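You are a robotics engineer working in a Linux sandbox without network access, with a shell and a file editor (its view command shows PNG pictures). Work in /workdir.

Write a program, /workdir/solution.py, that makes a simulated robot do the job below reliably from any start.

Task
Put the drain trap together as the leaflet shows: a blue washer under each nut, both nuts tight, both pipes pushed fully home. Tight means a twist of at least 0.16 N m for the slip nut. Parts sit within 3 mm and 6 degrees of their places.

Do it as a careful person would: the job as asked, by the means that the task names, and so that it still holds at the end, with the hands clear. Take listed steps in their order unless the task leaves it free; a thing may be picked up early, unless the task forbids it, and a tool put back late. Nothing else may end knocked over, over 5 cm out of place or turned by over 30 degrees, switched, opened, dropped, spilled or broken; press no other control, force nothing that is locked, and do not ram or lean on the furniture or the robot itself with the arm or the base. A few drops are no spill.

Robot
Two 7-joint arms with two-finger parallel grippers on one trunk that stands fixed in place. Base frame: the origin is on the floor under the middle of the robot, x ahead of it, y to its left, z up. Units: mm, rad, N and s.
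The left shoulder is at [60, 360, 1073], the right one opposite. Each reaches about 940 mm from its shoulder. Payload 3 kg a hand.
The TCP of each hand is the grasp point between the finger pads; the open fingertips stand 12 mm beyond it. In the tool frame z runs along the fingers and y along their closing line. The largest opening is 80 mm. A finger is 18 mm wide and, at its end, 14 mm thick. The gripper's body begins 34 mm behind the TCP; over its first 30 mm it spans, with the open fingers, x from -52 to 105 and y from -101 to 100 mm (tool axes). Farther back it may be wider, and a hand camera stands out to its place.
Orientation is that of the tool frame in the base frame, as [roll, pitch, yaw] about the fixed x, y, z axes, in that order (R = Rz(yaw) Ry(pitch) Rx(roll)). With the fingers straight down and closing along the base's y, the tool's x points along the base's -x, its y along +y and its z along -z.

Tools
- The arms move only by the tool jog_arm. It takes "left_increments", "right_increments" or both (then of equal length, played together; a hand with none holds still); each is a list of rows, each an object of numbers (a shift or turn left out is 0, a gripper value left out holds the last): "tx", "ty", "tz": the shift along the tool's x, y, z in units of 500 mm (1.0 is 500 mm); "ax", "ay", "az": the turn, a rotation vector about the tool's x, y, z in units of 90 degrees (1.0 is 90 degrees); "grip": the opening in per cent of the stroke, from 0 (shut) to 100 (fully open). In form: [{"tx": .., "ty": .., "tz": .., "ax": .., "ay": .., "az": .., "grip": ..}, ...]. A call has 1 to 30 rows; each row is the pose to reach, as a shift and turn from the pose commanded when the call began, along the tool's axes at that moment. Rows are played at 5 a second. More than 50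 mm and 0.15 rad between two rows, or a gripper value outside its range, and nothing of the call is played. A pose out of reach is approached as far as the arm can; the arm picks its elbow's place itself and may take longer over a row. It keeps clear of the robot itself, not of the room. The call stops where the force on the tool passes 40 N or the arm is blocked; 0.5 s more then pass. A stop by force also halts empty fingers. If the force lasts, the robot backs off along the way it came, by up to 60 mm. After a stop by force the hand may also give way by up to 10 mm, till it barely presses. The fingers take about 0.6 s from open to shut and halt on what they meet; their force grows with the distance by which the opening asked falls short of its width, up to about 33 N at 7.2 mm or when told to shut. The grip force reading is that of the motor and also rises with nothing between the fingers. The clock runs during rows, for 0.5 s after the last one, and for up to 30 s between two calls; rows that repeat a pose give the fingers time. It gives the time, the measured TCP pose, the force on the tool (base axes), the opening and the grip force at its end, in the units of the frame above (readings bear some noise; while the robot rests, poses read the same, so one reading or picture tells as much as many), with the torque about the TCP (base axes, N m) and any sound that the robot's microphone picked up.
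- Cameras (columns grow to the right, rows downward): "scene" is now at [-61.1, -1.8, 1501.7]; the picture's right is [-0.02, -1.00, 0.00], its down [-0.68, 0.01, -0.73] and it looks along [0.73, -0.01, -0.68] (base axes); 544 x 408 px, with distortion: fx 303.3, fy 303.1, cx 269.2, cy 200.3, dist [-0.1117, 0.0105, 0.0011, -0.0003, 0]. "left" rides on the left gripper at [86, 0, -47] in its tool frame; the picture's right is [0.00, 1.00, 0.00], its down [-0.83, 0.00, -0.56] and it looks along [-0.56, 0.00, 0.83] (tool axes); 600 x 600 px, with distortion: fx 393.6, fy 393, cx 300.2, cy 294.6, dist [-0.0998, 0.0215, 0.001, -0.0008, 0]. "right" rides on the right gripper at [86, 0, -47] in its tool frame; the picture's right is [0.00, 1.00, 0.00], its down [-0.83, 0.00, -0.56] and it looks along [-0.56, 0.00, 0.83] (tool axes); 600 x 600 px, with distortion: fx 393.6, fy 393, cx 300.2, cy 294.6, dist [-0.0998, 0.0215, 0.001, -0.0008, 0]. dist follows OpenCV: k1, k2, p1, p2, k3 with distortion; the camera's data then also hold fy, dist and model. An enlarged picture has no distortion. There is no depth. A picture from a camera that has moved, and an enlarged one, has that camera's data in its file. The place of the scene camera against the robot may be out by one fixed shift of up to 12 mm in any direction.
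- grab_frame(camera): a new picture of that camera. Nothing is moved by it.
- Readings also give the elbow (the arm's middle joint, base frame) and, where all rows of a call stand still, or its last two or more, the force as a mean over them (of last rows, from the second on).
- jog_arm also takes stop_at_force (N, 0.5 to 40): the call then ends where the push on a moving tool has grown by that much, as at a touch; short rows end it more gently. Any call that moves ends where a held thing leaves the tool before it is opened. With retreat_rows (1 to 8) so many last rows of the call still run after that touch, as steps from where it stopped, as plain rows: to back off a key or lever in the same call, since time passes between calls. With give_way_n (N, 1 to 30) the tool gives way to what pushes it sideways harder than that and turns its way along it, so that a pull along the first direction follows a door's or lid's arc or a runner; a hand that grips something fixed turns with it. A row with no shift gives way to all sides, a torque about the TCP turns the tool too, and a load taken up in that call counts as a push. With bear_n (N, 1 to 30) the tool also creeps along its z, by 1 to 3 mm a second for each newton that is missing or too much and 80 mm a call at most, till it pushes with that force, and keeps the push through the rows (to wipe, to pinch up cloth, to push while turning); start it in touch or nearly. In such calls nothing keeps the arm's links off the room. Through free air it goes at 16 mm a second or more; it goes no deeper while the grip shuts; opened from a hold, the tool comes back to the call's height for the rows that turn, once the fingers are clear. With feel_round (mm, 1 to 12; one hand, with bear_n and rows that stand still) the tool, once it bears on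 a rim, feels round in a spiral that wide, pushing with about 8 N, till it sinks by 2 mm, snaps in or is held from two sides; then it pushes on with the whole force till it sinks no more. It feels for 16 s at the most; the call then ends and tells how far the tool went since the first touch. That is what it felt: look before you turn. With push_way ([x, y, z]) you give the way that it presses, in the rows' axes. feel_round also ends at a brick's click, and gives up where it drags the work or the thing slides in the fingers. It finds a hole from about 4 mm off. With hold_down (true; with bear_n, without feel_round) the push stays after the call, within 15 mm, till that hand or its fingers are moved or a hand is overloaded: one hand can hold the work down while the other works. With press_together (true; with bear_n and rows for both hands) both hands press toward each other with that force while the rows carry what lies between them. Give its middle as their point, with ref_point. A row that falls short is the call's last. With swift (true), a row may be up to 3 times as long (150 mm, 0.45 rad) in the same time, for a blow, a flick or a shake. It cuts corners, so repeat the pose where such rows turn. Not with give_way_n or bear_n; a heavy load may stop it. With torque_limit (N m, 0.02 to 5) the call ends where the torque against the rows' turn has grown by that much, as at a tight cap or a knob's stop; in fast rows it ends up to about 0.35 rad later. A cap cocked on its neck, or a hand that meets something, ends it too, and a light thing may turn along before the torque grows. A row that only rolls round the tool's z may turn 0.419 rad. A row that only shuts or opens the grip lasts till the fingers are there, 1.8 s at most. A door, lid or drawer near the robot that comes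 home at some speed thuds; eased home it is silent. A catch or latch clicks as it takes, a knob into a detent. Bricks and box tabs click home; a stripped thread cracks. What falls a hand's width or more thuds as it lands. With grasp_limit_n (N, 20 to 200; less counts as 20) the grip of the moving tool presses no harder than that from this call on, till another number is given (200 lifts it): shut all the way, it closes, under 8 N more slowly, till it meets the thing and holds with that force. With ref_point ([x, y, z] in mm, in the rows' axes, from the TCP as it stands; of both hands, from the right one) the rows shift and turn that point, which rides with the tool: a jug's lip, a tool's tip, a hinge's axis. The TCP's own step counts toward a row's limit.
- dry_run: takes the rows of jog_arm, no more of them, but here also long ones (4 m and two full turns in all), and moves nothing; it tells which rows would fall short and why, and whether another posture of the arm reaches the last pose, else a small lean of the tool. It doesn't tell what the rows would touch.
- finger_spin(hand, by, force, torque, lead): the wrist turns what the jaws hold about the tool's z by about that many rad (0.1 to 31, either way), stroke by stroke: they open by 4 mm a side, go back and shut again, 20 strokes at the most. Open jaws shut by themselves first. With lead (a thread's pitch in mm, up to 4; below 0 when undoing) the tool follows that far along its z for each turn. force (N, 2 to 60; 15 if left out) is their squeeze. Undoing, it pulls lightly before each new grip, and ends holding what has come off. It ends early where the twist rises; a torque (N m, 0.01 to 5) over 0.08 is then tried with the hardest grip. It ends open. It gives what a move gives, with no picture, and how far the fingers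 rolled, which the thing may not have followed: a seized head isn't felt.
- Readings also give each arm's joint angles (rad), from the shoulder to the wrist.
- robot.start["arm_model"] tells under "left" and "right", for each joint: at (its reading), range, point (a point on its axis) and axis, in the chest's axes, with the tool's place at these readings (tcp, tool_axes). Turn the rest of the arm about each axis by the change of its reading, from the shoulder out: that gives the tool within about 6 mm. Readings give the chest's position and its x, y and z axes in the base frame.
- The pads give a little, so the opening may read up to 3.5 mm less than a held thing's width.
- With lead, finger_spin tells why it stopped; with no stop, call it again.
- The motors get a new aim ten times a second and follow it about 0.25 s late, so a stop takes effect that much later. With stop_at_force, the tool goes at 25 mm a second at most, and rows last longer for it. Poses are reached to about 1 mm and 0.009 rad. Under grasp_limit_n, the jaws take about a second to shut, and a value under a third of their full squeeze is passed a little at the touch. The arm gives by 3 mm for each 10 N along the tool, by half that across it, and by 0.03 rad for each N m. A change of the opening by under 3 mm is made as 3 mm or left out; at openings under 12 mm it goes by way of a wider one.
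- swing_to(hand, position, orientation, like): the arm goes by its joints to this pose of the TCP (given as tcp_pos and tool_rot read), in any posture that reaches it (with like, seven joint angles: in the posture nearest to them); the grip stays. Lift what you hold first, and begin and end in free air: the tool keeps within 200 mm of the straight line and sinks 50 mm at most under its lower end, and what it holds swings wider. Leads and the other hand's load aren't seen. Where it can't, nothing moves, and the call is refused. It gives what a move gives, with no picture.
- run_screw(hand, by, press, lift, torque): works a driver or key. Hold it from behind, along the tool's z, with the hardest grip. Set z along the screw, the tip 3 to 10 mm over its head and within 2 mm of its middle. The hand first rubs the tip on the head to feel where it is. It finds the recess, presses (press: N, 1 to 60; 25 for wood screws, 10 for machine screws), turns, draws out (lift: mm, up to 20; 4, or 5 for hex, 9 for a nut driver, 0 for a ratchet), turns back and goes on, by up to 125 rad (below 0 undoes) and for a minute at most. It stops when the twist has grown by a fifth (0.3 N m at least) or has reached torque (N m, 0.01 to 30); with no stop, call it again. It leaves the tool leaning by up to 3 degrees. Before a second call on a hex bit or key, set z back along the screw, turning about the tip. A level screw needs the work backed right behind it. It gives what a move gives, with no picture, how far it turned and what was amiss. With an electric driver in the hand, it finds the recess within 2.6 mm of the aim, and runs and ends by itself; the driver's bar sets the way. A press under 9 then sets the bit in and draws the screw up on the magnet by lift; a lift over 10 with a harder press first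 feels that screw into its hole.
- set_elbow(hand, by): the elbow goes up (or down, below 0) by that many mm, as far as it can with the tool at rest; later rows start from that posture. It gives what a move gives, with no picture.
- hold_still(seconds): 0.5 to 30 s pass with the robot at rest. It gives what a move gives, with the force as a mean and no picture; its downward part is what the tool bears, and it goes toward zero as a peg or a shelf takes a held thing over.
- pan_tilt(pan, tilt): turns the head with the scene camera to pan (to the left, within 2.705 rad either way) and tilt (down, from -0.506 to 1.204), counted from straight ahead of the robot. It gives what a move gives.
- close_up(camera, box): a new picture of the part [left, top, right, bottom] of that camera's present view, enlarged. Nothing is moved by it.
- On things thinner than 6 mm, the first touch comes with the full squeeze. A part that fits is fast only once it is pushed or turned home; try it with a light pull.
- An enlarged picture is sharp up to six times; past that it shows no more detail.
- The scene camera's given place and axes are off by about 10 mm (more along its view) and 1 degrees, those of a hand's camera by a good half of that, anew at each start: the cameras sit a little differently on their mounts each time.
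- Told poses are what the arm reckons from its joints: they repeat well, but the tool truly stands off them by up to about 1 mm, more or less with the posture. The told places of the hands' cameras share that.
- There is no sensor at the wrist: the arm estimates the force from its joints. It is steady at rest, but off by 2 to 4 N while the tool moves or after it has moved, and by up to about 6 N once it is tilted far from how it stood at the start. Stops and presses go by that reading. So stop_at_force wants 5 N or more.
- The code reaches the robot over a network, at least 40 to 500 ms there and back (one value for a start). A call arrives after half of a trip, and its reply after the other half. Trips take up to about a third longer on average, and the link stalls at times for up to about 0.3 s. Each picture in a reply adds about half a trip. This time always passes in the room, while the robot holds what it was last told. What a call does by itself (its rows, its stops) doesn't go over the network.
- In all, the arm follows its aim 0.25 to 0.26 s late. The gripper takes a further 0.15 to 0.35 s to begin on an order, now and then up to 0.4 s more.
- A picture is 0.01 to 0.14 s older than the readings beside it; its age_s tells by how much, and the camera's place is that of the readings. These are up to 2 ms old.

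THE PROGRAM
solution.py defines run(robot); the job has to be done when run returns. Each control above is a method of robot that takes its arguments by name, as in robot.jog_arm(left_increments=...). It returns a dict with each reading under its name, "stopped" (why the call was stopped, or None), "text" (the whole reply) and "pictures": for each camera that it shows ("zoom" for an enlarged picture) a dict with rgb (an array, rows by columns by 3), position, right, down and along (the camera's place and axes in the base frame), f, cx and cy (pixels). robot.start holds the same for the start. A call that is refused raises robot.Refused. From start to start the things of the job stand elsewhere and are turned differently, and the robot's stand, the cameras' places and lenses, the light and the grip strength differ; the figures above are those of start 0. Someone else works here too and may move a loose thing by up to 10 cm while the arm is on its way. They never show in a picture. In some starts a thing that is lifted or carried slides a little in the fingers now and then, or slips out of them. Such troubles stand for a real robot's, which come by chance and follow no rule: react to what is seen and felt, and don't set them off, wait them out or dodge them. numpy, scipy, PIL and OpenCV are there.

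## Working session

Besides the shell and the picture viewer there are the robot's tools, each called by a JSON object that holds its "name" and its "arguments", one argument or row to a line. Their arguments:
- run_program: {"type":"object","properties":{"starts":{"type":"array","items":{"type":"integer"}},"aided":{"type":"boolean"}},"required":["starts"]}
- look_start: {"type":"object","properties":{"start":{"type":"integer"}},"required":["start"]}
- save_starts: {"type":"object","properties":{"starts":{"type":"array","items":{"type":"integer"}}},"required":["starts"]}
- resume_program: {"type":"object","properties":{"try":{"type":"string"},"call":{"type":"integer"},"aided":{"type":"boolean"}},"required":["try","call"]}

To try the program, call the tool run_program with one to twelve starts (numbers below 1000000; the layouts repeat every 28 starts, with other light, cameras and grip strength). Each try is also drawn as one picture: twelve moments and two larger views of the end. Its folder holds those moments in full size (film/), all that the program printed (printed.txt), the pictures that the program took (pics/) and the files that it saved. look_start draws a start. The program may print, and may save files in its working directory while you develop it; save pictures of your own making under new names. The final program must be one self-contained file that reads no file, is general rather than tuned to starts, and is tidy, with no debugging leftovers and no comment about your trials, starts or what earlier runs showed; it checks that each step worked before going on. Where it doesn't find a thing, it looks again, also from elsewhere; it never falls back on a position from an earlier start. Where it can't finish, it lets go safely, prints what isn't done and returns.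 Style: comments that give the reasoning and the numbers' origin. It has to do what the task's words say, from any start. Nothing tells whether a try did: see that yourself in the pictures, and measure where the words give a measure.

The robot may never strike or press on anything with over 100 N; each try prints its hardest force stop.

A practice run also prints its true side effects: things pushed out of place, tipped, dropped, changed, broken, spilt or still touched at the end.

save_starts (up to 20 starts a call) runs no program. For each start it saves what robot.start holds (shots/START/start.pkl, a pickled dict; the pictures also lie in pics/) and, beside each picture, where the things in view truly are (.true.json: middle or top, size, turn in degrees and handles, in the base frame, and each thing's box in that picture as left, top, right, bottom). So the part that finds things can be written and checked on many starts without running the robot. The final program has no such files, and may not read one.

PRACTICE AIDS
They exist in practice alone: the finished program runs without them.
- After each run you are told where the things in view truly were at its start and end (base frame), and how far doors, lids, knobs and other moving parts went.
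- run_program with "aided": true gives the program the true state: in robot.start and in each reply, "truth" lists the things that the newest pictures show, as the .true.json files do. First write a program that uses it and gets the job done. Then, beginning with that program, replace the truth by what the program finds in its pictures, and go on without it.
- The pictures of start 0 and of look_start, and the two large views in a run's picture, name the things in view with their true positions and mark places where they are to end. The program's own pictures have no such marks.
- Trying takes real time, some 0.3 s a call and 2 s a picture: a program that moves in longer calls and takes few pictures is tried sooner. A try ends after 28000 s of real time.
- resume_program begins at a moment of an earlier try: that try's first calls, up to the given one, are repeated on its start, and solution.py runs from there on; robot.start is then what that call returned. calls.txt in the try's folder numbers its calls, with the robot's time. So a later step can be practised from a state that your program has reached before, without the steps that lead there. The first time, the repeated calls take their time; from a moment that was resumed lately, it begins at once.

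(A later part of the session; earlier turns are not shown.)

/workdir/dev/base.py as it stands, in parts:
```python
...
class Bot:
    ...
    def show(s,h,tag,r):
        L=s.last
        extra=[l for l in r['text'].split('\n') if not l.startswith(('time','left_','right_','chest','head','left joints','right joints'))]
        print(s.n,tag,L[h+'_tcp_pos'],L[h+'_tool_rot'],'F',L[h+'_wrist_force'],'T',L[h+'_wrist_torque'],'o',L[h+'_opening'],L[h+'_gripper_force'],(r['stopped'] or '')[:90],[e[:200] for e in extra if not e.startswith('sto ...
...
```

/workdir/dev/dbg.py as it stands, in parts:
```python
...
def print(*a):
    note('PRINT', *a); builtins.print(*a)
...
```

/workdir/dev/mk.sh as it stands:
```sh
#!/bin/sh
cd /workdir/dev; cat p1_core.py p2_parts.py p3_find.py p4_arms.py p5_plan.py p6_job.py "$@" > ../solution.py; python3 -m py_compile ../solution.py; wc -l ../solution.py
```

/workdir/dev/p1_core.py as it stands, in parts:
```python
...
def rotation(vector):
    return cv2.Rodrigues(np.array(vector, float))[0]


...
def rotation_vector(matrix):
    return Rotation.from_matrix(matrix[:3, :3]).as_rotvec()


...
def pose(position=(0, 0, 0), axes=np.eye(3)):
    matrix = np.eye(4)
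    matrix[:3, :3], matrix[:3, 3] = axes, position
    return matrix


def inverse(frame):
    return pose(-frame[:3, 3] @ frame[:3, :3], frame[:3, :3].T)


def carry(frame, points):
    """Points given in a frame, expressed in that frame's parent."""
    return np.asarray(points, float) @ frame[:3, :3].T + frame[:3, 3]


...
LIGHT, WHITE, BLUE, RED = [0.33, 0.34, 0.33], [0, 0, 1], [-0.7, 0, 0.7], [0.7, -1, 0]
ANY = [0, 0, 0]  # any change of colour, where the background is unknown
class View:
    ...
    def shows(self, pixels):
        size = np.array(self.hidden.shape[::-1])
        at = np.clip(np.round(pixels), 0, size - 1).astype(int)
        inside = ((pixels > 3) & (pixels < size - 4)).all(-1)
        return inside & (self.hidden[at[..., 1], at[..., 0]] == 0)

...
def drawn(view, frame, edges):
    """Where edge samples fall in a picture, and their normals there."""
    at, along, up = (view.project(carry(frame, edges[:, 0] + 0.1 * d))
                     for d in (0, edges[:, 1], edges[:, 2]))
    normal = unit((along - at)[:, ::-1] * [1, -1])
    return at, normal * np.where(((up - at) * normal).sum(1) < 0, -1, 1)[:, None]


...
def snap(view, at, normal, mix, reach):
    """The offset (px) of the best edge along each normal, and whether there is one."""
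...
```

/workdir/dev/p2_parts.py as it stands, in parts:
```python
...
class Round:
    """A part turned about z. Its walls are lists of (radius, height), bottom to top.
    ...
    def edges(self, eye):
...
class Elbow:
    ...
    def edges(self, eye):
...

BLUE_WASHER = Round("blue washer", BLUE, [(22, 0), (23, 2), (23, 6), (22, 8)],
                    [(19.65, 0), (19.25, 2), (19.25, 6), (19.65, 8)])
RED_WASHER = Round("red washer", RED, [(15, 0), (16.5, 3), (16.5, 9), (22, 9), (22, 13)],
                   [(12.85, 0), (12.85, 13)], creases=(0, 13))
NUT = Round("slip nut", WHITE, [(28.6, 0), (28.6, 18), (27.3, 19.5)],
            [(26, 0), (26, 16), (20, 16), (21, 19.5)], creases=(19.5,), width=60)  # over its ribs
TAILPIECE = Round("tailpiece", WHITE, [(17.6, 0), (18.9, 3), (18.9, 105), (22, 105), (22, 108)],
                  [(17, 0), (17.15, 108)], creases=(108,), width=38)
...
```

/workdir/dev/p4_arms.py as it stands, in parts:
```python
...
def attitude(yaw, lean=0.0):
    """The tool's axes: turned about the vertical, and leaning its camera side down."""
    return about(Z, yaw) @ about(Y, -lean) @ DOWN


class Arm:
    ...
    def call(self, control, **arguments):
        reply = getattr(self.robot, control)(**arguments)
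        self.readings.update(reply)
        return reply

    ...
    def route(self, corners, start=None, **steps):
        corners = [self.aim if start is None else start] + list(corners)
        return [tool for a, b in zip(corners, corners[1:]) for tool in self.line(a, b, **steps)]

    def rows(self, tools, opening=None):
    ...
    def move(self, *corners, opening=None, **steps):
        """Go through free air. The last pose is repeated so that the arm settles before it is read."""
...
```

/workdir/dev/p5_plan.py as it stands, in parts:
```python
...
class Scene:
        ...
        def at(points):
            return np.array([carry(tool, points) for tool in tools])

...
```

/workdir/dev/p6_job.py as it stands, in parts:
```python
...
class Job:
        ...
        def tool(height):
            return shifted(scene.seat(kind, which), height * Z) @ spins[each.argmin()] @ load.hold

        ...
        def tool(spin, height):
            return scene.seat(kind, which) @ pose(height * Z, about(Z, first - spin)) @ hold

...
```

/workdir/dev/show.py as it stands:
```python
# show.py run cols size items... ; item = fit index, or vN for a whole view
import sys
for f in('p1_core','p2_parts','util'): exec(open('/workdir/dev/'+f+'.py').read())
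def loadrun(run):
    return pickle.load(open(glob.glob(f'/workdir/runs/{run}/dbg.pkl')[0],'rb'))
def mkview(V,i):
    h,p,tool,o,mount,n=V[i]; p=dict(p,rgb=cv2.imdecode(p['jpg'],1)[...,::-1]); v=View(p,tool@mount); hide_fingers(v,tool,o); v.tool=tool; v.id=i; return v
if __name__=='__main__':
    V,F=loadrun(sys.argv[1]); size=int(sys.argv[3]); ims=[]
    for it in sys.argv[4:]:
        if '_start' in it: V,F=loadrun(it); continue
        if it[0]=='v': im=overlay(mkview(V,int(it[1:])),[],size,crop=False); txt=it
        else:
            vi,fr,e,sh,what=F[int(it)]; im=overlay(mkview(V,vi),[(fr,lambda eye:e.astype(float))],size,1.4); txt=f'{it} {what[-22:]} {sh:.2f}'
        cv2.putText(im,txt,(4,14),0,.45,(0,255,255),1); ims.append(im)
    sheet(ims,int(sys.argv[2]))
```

View /workdir/pics/m.png

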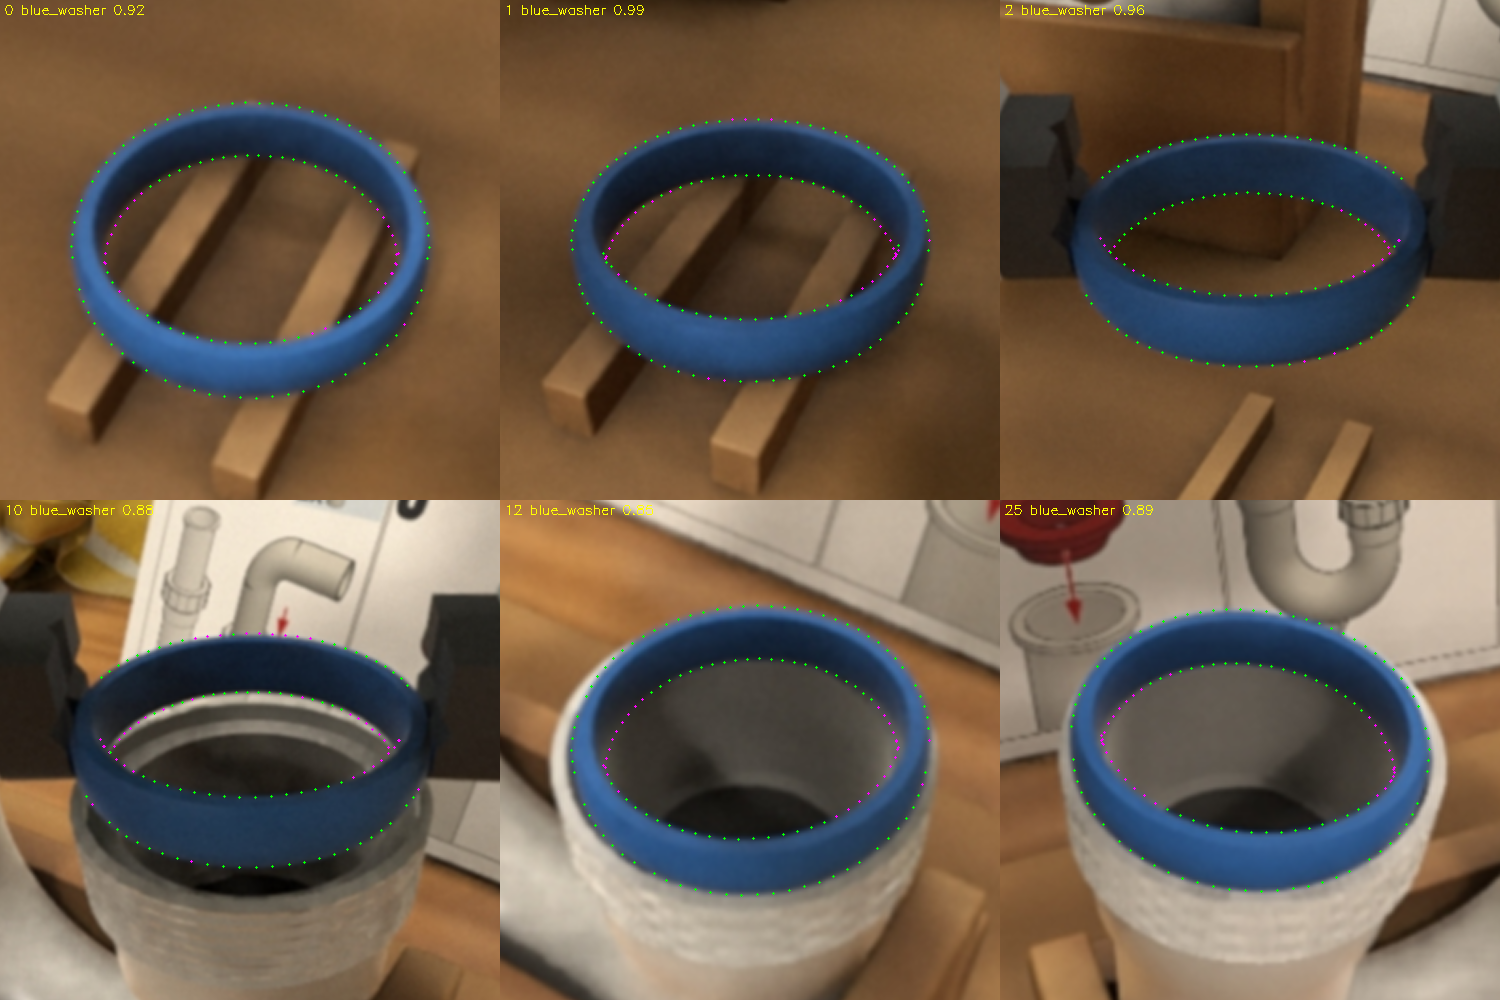

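```bash
cd /workdir/dev; cat > bundle2.py <<'E'
import sys
exec(open('/workdir/dev/show.py').read().split("if __name__")[0])
from scipy.optimize import least_squares
def groups(name,runs):
    out=[]
    for run in runs:
        V,F=loadrun(run)
        for i in range(len(F)-1):
            a,b=F[i],F[i+1]
            if a[4]==b[4]==name and b[0]==a[0]+1 and V[a[0]][3]==V[a[0]][3] and V[a[0]][3]>KIND.width+5 and V[b[0]][3]>KIND.width+5 and abs(V[a[0]][2][2,3]-V[b[0]][2][2,3]-30)<4 and min(a[3],b[3])>.6 and b[1][2,3]<790 and b[1][2,2]>.997:
                out.append(([mkview(V,a[0]),mkview(V,b[0])],b[1][:3,3],run))
    return out
def bundle(make,p0,sig,G):
    n=len(p0); x=np.r_[p0,np.concatenate([np.r_[g[1],0,0] for g in G])]
    def fr(x,j): q=x[n+5*j:n+5*j+5]; return pose(q[:3],rotation(np.r_[np.radians(q[3:]),0]))
    for it in range(6):
        # signed offsets from model edges, linearised by finite differences through nearest-sample matching
        def offs(x,j,ref=None):
            k=make(x[:n]); res=[]
            for vi,v in enumerate(G[j][0]):
                f=fr(x,j); e=k.edges(carry(inverse(f),v.eye)); at,nr=drawn(v,f,e)
                if ref is None:
                    o,g=snap(v,at,nr,e[:,3],2.5); g&=v.shows(at); res.append((at[g],nr[g],o[g]))
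                else:
                    a0,n0,o=ref[vi]; d=np.linalg.norm(a0[:,None]-at[None],axis=2); m=d.argmin(1)
                    res.append(np.where(d.min(1)<.3,((at[m]-a0)*n0).sum(1),np.nan))
            return res
        J=[];R=[]
        for j in range(len(G)):
            ref=offs(x,j); r=np.concatenate([q[2] for q in ref]); Jj=np.zeros((len(r),len(x)))
            for c in list(range(n))+list(range(n+5*j,n+5*j+5)):
                y=x.copy(); y[c]+=.01; Jj[:,c]=np.concatenate(offs(y,j,ref))/.01
            ok=~np.isnan(Jj).any(1); J.append(Jj[ok]); R.append(r[ok])
        J=np.concatenate(J);R=np.concatenate(R); w=1/(1+(R/.4)**2)
        P=np.r_[1/np.array(sig)**2,np.tile([0,0,0,1/.1**2,1/.1**2],len(G))]; x0=np.r_[p0,np.zeros(5*len(G))]
        x=x+np.linalg.solve((J*w[:,None]).T@J+np.diag(P),(J*w[:,None]).T@R-P*(x-x0))
        print(it,x[:n],'rms %.3f med %.3f'%(R.std(),np.median(abs(R))),len(R))
    for j,g in enumerate(G): print(g[2],g[1],x[n+5*j:n+5*j+5])
if __name__=='__main__':
    runs=['017_start0','017_start1','017_start10']
    KIND=BLUE_WASHER; G=groups('blue_washer',runs)
    bundle(lambda p:Round('b',BLUE,[(p[0],0),(p[1],p[2]),(p[3],p[4]),(p[5],p[6])],[(p[7],0),(p[8],p[6])]),[22,23,2,23,6,22,8,19.6,19.6],[2]*9,G)
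E
time python3 bundle2.py
```

```text
0 [21.89 22.81  1.95 22.82  6.04 22.01  7.97 19.96 19.86] rms 0.981 med 0.753 1912
1 [21.9  22.77  1.87 22.8   5.95 22.    7.94 20.02 19.91] rms 0.463 med 0.321 1938
2 [21.9  22.75  1.84 22.8   5.84 22.01  7.93 20.06 19.93] rms 0.412 med 0.262 1931
3 [21.9  22.74  1.83 22.82  5.75 22.02  7.93 20.08 19.94] rms 0.401 med 0.260 1940
4 [21.89 22.74  1.82 22.82  5.71 22.01  7.95 20.1  19.94] rms 0.408 med 0.256 1936
5 [21.88 22.74  1.86 22.83  5.63 22.01  7.96 20.11 19.94] rms 0.414 med 0.262 1943
017_start0 [669.31 -94.67 765.47] [668.64 -94.83 765.96  -0.    -0.02]
017_start0 [669.06 125.73 765.62] [668.33 125.23 766.15  -0.01  -0.02]
017_start0 [669.75 125.57 764.9 ] [669.28 125.63 765.27  -0.02  -0.02]
017_start1 [668.6  -45.83 764.69] [668.15 -45.41 765.14  -0.07  -0.03]
017_start1 [668.56 174.45 764.93] [667.7  174.71 765.52  -0.01   0.07]
017_start10 [669.38 -94.27 765.31] [668.96 -94.61 765.77   0.02  -0.05]
017_start10 [669.31 124.62 765.33] [668.44 125.02 765.94  -0.01   0.  ]
real	0m2.990s
user	0m3.533s
sys	0m0.151s
```

```bash
cd /workdir/dev; cat > b3.py <<'E'
exec(open('/workdir/dev/bundle2.py').read().split("if __name__")[0].replace('exec(open','#').replace("import sys","import sys\nexec(open('/workdir/dev/show.py').read().split('if __na'+'me__')[0])") if 0 else open('/workdir/dev/bundle2.py').read().rsplit("if __name__",1)[0])
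runs=['017_start0','017_start1','017_start10']
KIND=BLUE_WASHER; G=groups('blue_washer',runs)
bundle(lambda p:Round('b',BLUE,[(p[0],0),(p[1],1.2),(p[2],2.6),(p[3],5.4),(p[4],6.8),(p[5],p[6])],[(p[7],0),(p[8],p[6])]),[22,22.5,22.8,22.8,22.5,22,8,20,20],[2]*9,G)
bundle(lambda p:Round('b',ANY,[(p[0],0),(p[1],p[2]),(p[3],p[4]),(p[5],p[6])],[(p[7],0),(p[8],p[6])]),[22,22.8,2,22.8,6,22,8,20,20],[2]*9,G)
KIND=NUT; G=groups('slip_nut',runs)
bundle(lambda p:Round('b',WHITE,[(p[0],0),(p[0],18),(p[1],19.5)],[(26,0),(26,16),(p[2],16),(p[3],19.5)],creases=(19.5,)),[28.6,27.3,20,21],[2]*4,G)
KIND=RED_WASHER; G=groups('red_washer',runs)
bundle(lambda p:Round('b',RED,[(p[0],0),(p[1],3),(p[1],p[5]),(p[2],p[5]),(p[2],13)],[(p[3],0),(p[4],13)],creases=(0,13)),[15,16.5,22,12.85,12.85,9],[2]*6,G)
KIND=TAILPIECE; G=groups('tailpiece',runs)
bundle(lambda p:Round('b',WHITE,[(p[0],0),(p[1],3),(p[1],p[4]),(p[2],p[4]),(p[2],108)],[(17,0),(p[3],108)],creases=(108,)),[17.6,18.9,22,17.15,105],[2]*5,G)
E
python3 b3.py | grep -v "^[0-4] "
```

```text
5 [21.87 22.51 22.84 22.86 22.51 22.    7.97 20.12 19.95] rms 0.410 med 0.259 1926
017_start0 [669.31 -94.67 765.47] [668.62 -94.85 765.96  -0.    -0.02]
017_start0 [669.06 125.73 765.62] [668.32 125.21 766.16  -0.01  -0.03]
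017_start0 [669.75 125.57 764.9 ] [669.27 125.63 765.28  -0.01  -0.02]
017_start1 [668.6  -45.83 764.69] [668.15 -45.41 765.13  -0.07  -0.03]
017_start1 [668.56 174.45 764.93] [667.72 174.7  765.5   -0.01   0.06]
017_start10 [669.38 -94.27 765.31] [668.95 -94.62 765.78   0.02  -0.05]
017_start10 [669.31 124.62 765.33] [668.45 125.02 765.93  -0.01   0.  ]
5 [21.96 22.71  1.6  22.9   5.53 22.01  7.96 20.02 19.97] rms 0.412 med 0.227 1934
017_start0 [669.31 -94.67 765.47] [668.63 -94.86 765.99  -0.    -0.01]
017_start0 [669.06 125.73 765.62] [668.36 125.22 766.15  -0.01  -0.02]
017_start0 [669.75 125.57 764.9 ] [669.29 125.63 765.27  -0.01  -0.04]
017_start1 [668.6  -45.83 764.69] [668.2  -45.43 765.12  -0.07  -0.03]
017_start1 [668.56 174.45 764.93] [667.71 174.71 765.53  -0.     0.07]
017_start10 [669.38 -94.27 765.31] [668.9  -94.66 765.83   0.02  -0.04]
017_start10 [669.31 124.62 765.33] [668.43 125.03 765.95   0.01  -0.  ]
5 [28.66 27.42 20.   20.96] rms 0.663 med 0.277 1717
017_start0 [ 738.12 -182.21  758.25] [ 738.14 -182.2   758.23   -0.02   -0.04]
017_start0 [677.83 225.19 758.01] [677.98 225.14 757.89  -0.02  -0.04]
017_start1 [693.6  106.9  757.87] [693.49 106.9  757.87  -0.     0.01]
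017_start1 [ 714.69 -159.93  757.57] [ 714.98 -160.26  757.45   -0.03   -0.04]
5 [14.79 15.97 22.03 12.98 12.82  8.81] rms 0.634 med 0.311 656
017_start0 [607.03 224.13 757.92] [606.93 224.13 757.93  -0.     0.04]
017_start1 [ 889.71 -116.83  757.21] [ 890.35 -116.54  757.1    -0.01   -0.08]
5 [ 17.52  18.86  21.94  17.09 104.94] rms 0.446 med 0.254 869
017_start0 [843.86 198.41 757.83] [844.04 198.41 757.85  -0.03   0.02]
017_start1 [742.27 224.83 757.96] [742.16 224.89 758.02  -0.07   0.01]
```

```bash
cd /workdir/dev; cat ed.py; python3 - <<'E'
exec(open('/workdir/dev/ed.py').read())
s=open('p2_parts.py').read()
s=s.replace('''[(22, 0), (23, 2), (23, 6), (22, 8)],
                    [(19.65, 0), (19.25, 2), (19.25, 6), (19.65, 8)])''','''[(22, 0), (22.85, 2), (22.85, 6), (22, 8)], [(20, 0), (20, 8)], width=46)''')
s=s.replace('[(15, 0), (16.5, 3), (16.5, 9), (22, 9), (22, 13)]','[(14.8, 0), (16, 3), (16, 9), (22, 9), (22, 13)]').replace('[(12.85, 0), (12.85, 13)]','[(12.9, 0), (12.9, 13)]')
open('p2_parts.py','w').write(s)
E
cat > x_noise.py <<'E'

def run(robot):
    job = Job(robot); arm = job.arms[0]
    np.set_printoptions(precision=2, suppress=True, linewidth=200)
    arm.move(pose([700, 150, 1100], attitude(-20, 5)))
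    true = [arm.aim]
    out = open('log.txt', 'w')
    def go(z, rep=1, **k):
        t = pose([780, 60, z], attitude(-20, 5))
        tools = arm.route([t], step=18)
        r = arm.call('jog_arm', left_increments=arm.rows(tools + tools[-1:] * rep), **k)
        arm.aim = t
        print(z, rep, k, arm.tool[:3, 3] - t[:3, 3], np.degrees(rotation_vector(arm.tool @ inverse(t))), r['left_elbow'], r['time'], file=out)
    for z in (1040, 1020, 1004, 1002, 1002, 1002, 1000, 1002, 1000, 998): go(z)
    for z in (1040, 1020, 1004, 1002, 1002, 1000): go(z, 5)
    for z in (1004, 1002, 1000, 998, 996, 994): go(z, 1, stop_at_force=7)
E
./mk.sh x_noise.py
```

```text
def sub(f,old,new):
    s=open(f).read(); assert s.count(old)==1,(f,old,s.count(old)); open(f,'w').write(s.replace(old,new))
def cut(f,a,b,new):
    s=open(f).read(); i=s.index(a); j=s.index(b,i) if b else len(s); open(f,'w').write(s[:i]+new+s[j:])
1496 ../solution.py
```

{"name": "run_program", "arguments": {
  "starts": [10,0]
}}

```text
start 10: the program ran to its end; ended at 34 s after 23 calls; force stops 0; side effects: none; picture: runs/018_start10/film.png
truly, at the start (base frame, mm): slip washer middle [668.0, 125.0, 770.0], turned -90.0 degrees; slip washer middle [668.0, -95.0, 770.0], turned -90.0 degrees; flanged tailpiece middle [796.0, 343.0, 761.0], turned 169.0 degrees; outlet elbow middle [813.0, -185.0, 815.0], turned -90.0 degrees; flange washer middle [602.0, -186.0, 764.0], turned -23.0 degrees; slip nut middle [584.0, 130.0, 764.0], turned -87.0 degrees; slip nut middle [678.0, -195.0, 768.0], turned -90.0 degrees; trap bend middle [793.0, 15.0, 832.0], turned -90.0 degrees; trap board middle [743.0, 15.0, 789.0], turned -90.0 degrees
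truly, at the end (base frame, mm): slip washer middle [668.0, 125.0, 770.0], turned -90.0 degrees; slip washer middle [668.0, -95.0, 770.0], turned -90.0 degrees; flanged tailpiece middle [796.0, 343.0, 761.0], turned 169.0 degrees; outlet elbow middle [813.0, -185.0, 815.0], turned -90.0 degrees; flange washer middle [602.0, -186.0, 764.0], turned -23.0 degrees; slip nut middle [584.0, 130.0, 764.0], turned -87.0 degrees; slip nut middle [678.0, -195.0, 768.0], turned -90.0 degrees; trap bend middle [793.0, 15.0, 832.0], turned -90.0 degrees; trap board middle [743.0, 15.0, 789.0], turned -90.0 degrees; drain trap leaflet middle [1033.0, -9.0, 873.0], turned -94.0 degrees

start 0: the program ran to its end; ended at 32 s after 23 calls; force stops 0; side effects: none; picture: runs/018_start0/film.png
truly, at the start (base frame, mm): slip washer middle [668.0, 125.0, 770.0], turned -90.0 degrees; slip washer middle [668.0, -95.0, 770.0], turned -90.0 degrees; flanged tailpiece middle [844.0, 198.0, 812.0], turned -80.0 degrees; outlet elbow middle [813.0, -185.0, 815.0], turned -90.0 degrees; flange washer middle [607.0, 224.0, 764.0], turned 95.0 degrees; slip nut middle [678.0, 225.0, 768.0], turned -90.0 degrees; slip nut middle [738.0, -182.0, 768.0], turned -122.0 degrees; trap bend middle [793.0, 15.0, 832.0], turned -90.0 degrees
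truly, at the end (base frame, mm): slip washer middle [668.0, 125.0, 770.0], turned -90.0 degrees; slip washer middle [668.0, -95.0, 770.0], turned -90.0 degrees; flanged tailpiece middle [844.0, 198.0, 812.0], turned -80.0 degrees; outlet elbow middle [813.0, -185.0, 815.0], turned -90.0 degrees; flange washer middle [607.0, 224.0, 764.0], turned 95.0 degrees; slip nut middle [678.0, 225.0, 768.0], turned -90.0 degrees; slip nut middle [738.0, -182.0, 768.0], turned -122.0 degrees; trap bend middle [793.0, 15.0, 832.0], turned -90.0 degrees; trap board middle [743.0, 15.0, 789.0], turned -90.0 degrees; drain trap leaflet middle [1050.0, -59.0, 873.0], turned -93.0 degrees
```

```bash
cd /workdir; cat runs/018_start10/log.txt; echo; cat runs/018_start0/log.txt
```

```text
1040 1 {} [-0.6 -0.2 -0.5] [0.24 0.05 0.22] [323.8, 261.9, 1238.2] 4.3
1020 1 {} [-0.2  0.1  0.1] [ 0.2  -0.06  0.22] [325.0, 263.0, 1237.0] 5.6
1004 1 {} [ 0.5  0.1 -0.1] [ 0.2  -0.06  0.22] [326.8, 262.9, 1235.0] 6.7
1002 1 {} [ 0.5 -0.1  0.5] [ 0.2  -0.06  0.22] [327.0, 262.9, 1234.2] 7.8
1002 1 {} [ 0.5 -0.1  0.5] [ 0.2  -0.06  0.22] [327.0, 262.9, 1234.2] 9.0
1002 1 {} [ 0.5 -0.1  0.5] [ 0.2  -0.06  0.22] [327.0, 262.9, 1234.2] 10.1
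1000 1 {} [0.3 0.  0. ] [ 0.2  -0.06  0.22] [327.0, 262.9, 1234.2] 11.2
1002 1 {} [ 0.4 -0.2  0.2] [ 0.2  -0.06  0.22] [327.0, 262.9, 1234.2] 12.3
1000 1 {} [ 0.4 -0.1 -0.1] [ 0.2  -0.06  0.22] [327.0, 262.9, 1234.2] 13.4
998 1 {} [0.5 0.  0.2] [ 0.2  -0.06  0.22] [327.0, 262.9, 1234.2] 14.6
1040 5 {} [-0.2  0.1  0.2] [ 0.2  -0.06  0.22] [324.0, 262.0, 1237.9] 16.9
1020 5 {} [ 0.   0.  -0.4] [ 0.2  -0.06  0.22] [325.0, 261.9, 1236.9] 19.0
1004 5 {} [-0.1  0.2 -0.1] [ 0.2  -0.06  0.22] [325.9, 262.9, 1234.9] 20.9
1002 5 {} [0.1 0.1 0.2] [ 0.2  -0.06  0.22] [325.9, 262.9, 1234.9] 22.8
1002 5 {} [0.1 0.1 0.1] [ 0.2  -0.06  0.22] [325.9, 262.9, 1234.9] 24.8
1000 5 {} [ 0.  -0.2  0.1] [ 0.2  -0.06  0.22] [325.9, 262.9, 1234.9] 26.7
1004 1 {'stop_at_force': 7} [0.2 0.  0.4] [ 0.2  -0.06  0.22] [325.9, 262.9, 1234.9] 27.8
1002 1 {'stop_at_force': 7} [0.4 0.2 0. ] [ 0.2  -0.06  0.22] [325.9, 262.9, 1234.9] 29.0
1000 1 {'stop_at_force': 7} [0.1 0.1 0. ] [ 0.2  -0.06  0.22] [326.9, 263.2, 1235.1] 30.1
998 1 {'stop_at_force': 7} [0.3 0.2 0. ] [ 0.2  -0.06  0.22] [326.9, 262.9, 1234.1] 31.2
996 1 {'stop_at_force': 7} [0.2 0.4 0. ] [ 0.2  -0.06  0.22] [326.9, 262.9, 1234.1] 32.3
994 1 {'stop_at_force': 7} [0.3 0.5 0.1] [ 0.2  -0.06  0.22] [326.9, 262.9, 1234.1] 33.5

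1040 1 {} [ 0.4  0.3 -0.9] [-0.02  0.21  0.19] [326.0, 263.1, 1235.9] 4.3
1020 1 {} [ 0.1  0.1 -0.1] [-0.11  0.12  0.19] [326.0, 264.0, 1235.8] 5.5
1004 1 {} [ 0.3  0.2 -0.5] [-0.11  0.12  0.19] [326.9, 264.1, 1234.0] 6.5
1002 1 {} [0.1 0.1 0.1] [-0.11  0.12  0.19] [326.9, 264.1, 1234.0] 7.6
1002 1 {} [0.1 0.  0.1] [-0.11  0.12  0.19] [326.9, 264.1, 1234.0] 8.6
1002 1 {} [0.1 0.1 0.1] [-0.11  0.12  0.19] [326.9, 264.1, 1234.0] 9.7
1000 1 {} [0.2 0.1 0.2] [-0.11  0.12  0.19] [327.9, 263.9, 1234.0] 10.8
1002 1 {} [ 0.2  0.1 -0.2] [-0.11  0.12  0.19] [327.0, 263.9, 1233.8] 11.8
1000 1 {} [ 0.2  0.2 -0.4] [-0.11  0.12  0.19] [328.1, 264.1, 1234.0] 12.8
998 1 {} [ 0.1  0.1 -0.3] [-0.11  0.12  0.19] [328.1, 264.0, 1233.1] 13.9
1040 5 {} [ 0.6  0.4 -0.3] [-0.11  0.12  0.19] [326.2, 263.0, 1236.0] 16.1
1020 5 {} [ 0.2  0.1 -0.2] [-0.11  0.12  0.19] [326.2, 263.0, 1236.0] 18.2
1004 5 {} [ 0.1  0.  -0.2] [-0.11  0.12  0.19] [327.1, 263.9, 1234.0] 20.0
1002 5 {} [ 0.1 -0.3  0.4] [-0.11  0.12  0.19] [327.1, 263.9, 1234.0] 21.9
1002 5 {} [ 0.1 -0.3  0.4] [-0.11  0.12  0.19] [327.1, 263.9, 1234.0] 23.7
1000 5 {} [ 0.1 -0.3  0.1] [-0.11  0.12  0.19] [327.0, 262.9, 1234.1] 25.6
1004 1 {'stop_at_force': 7} [ 0.2 -0.2 -0.4] [-0.11  0.12  0.19] [327.0, 262.9, 1234.1] 26.6
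1002 1 {'stop_at_force': 7} [0.1 0.  0.1] [-0.11  0.12  0.19] [327.0, 262.9, 1234.1] 27.6
1000 1 {'stop_at_force': 7} [ 0.1 -0.1  0. ] [-0.11  0.12  0.19] [327.0, 262.9, 1234.1] 28.7
998 1 {'stop_at_force': 7} [ 0.1 -0.1  0. ] [-0.11  0.12  0.19] [328.1, 262.9, 1233.0] 29.7
996 1 {'stop_at_force': 7} [ 0.   0.  -0.1] [-0.02  0.21  0.19] [328.1, 262.9, 1233.0] 30.7
994 1 {'stop_at_force': 7} [0.1 0.7 0.1] [-0.06  0.1   0.19] [328.0, 264.0, 1233.0] 31.8
```

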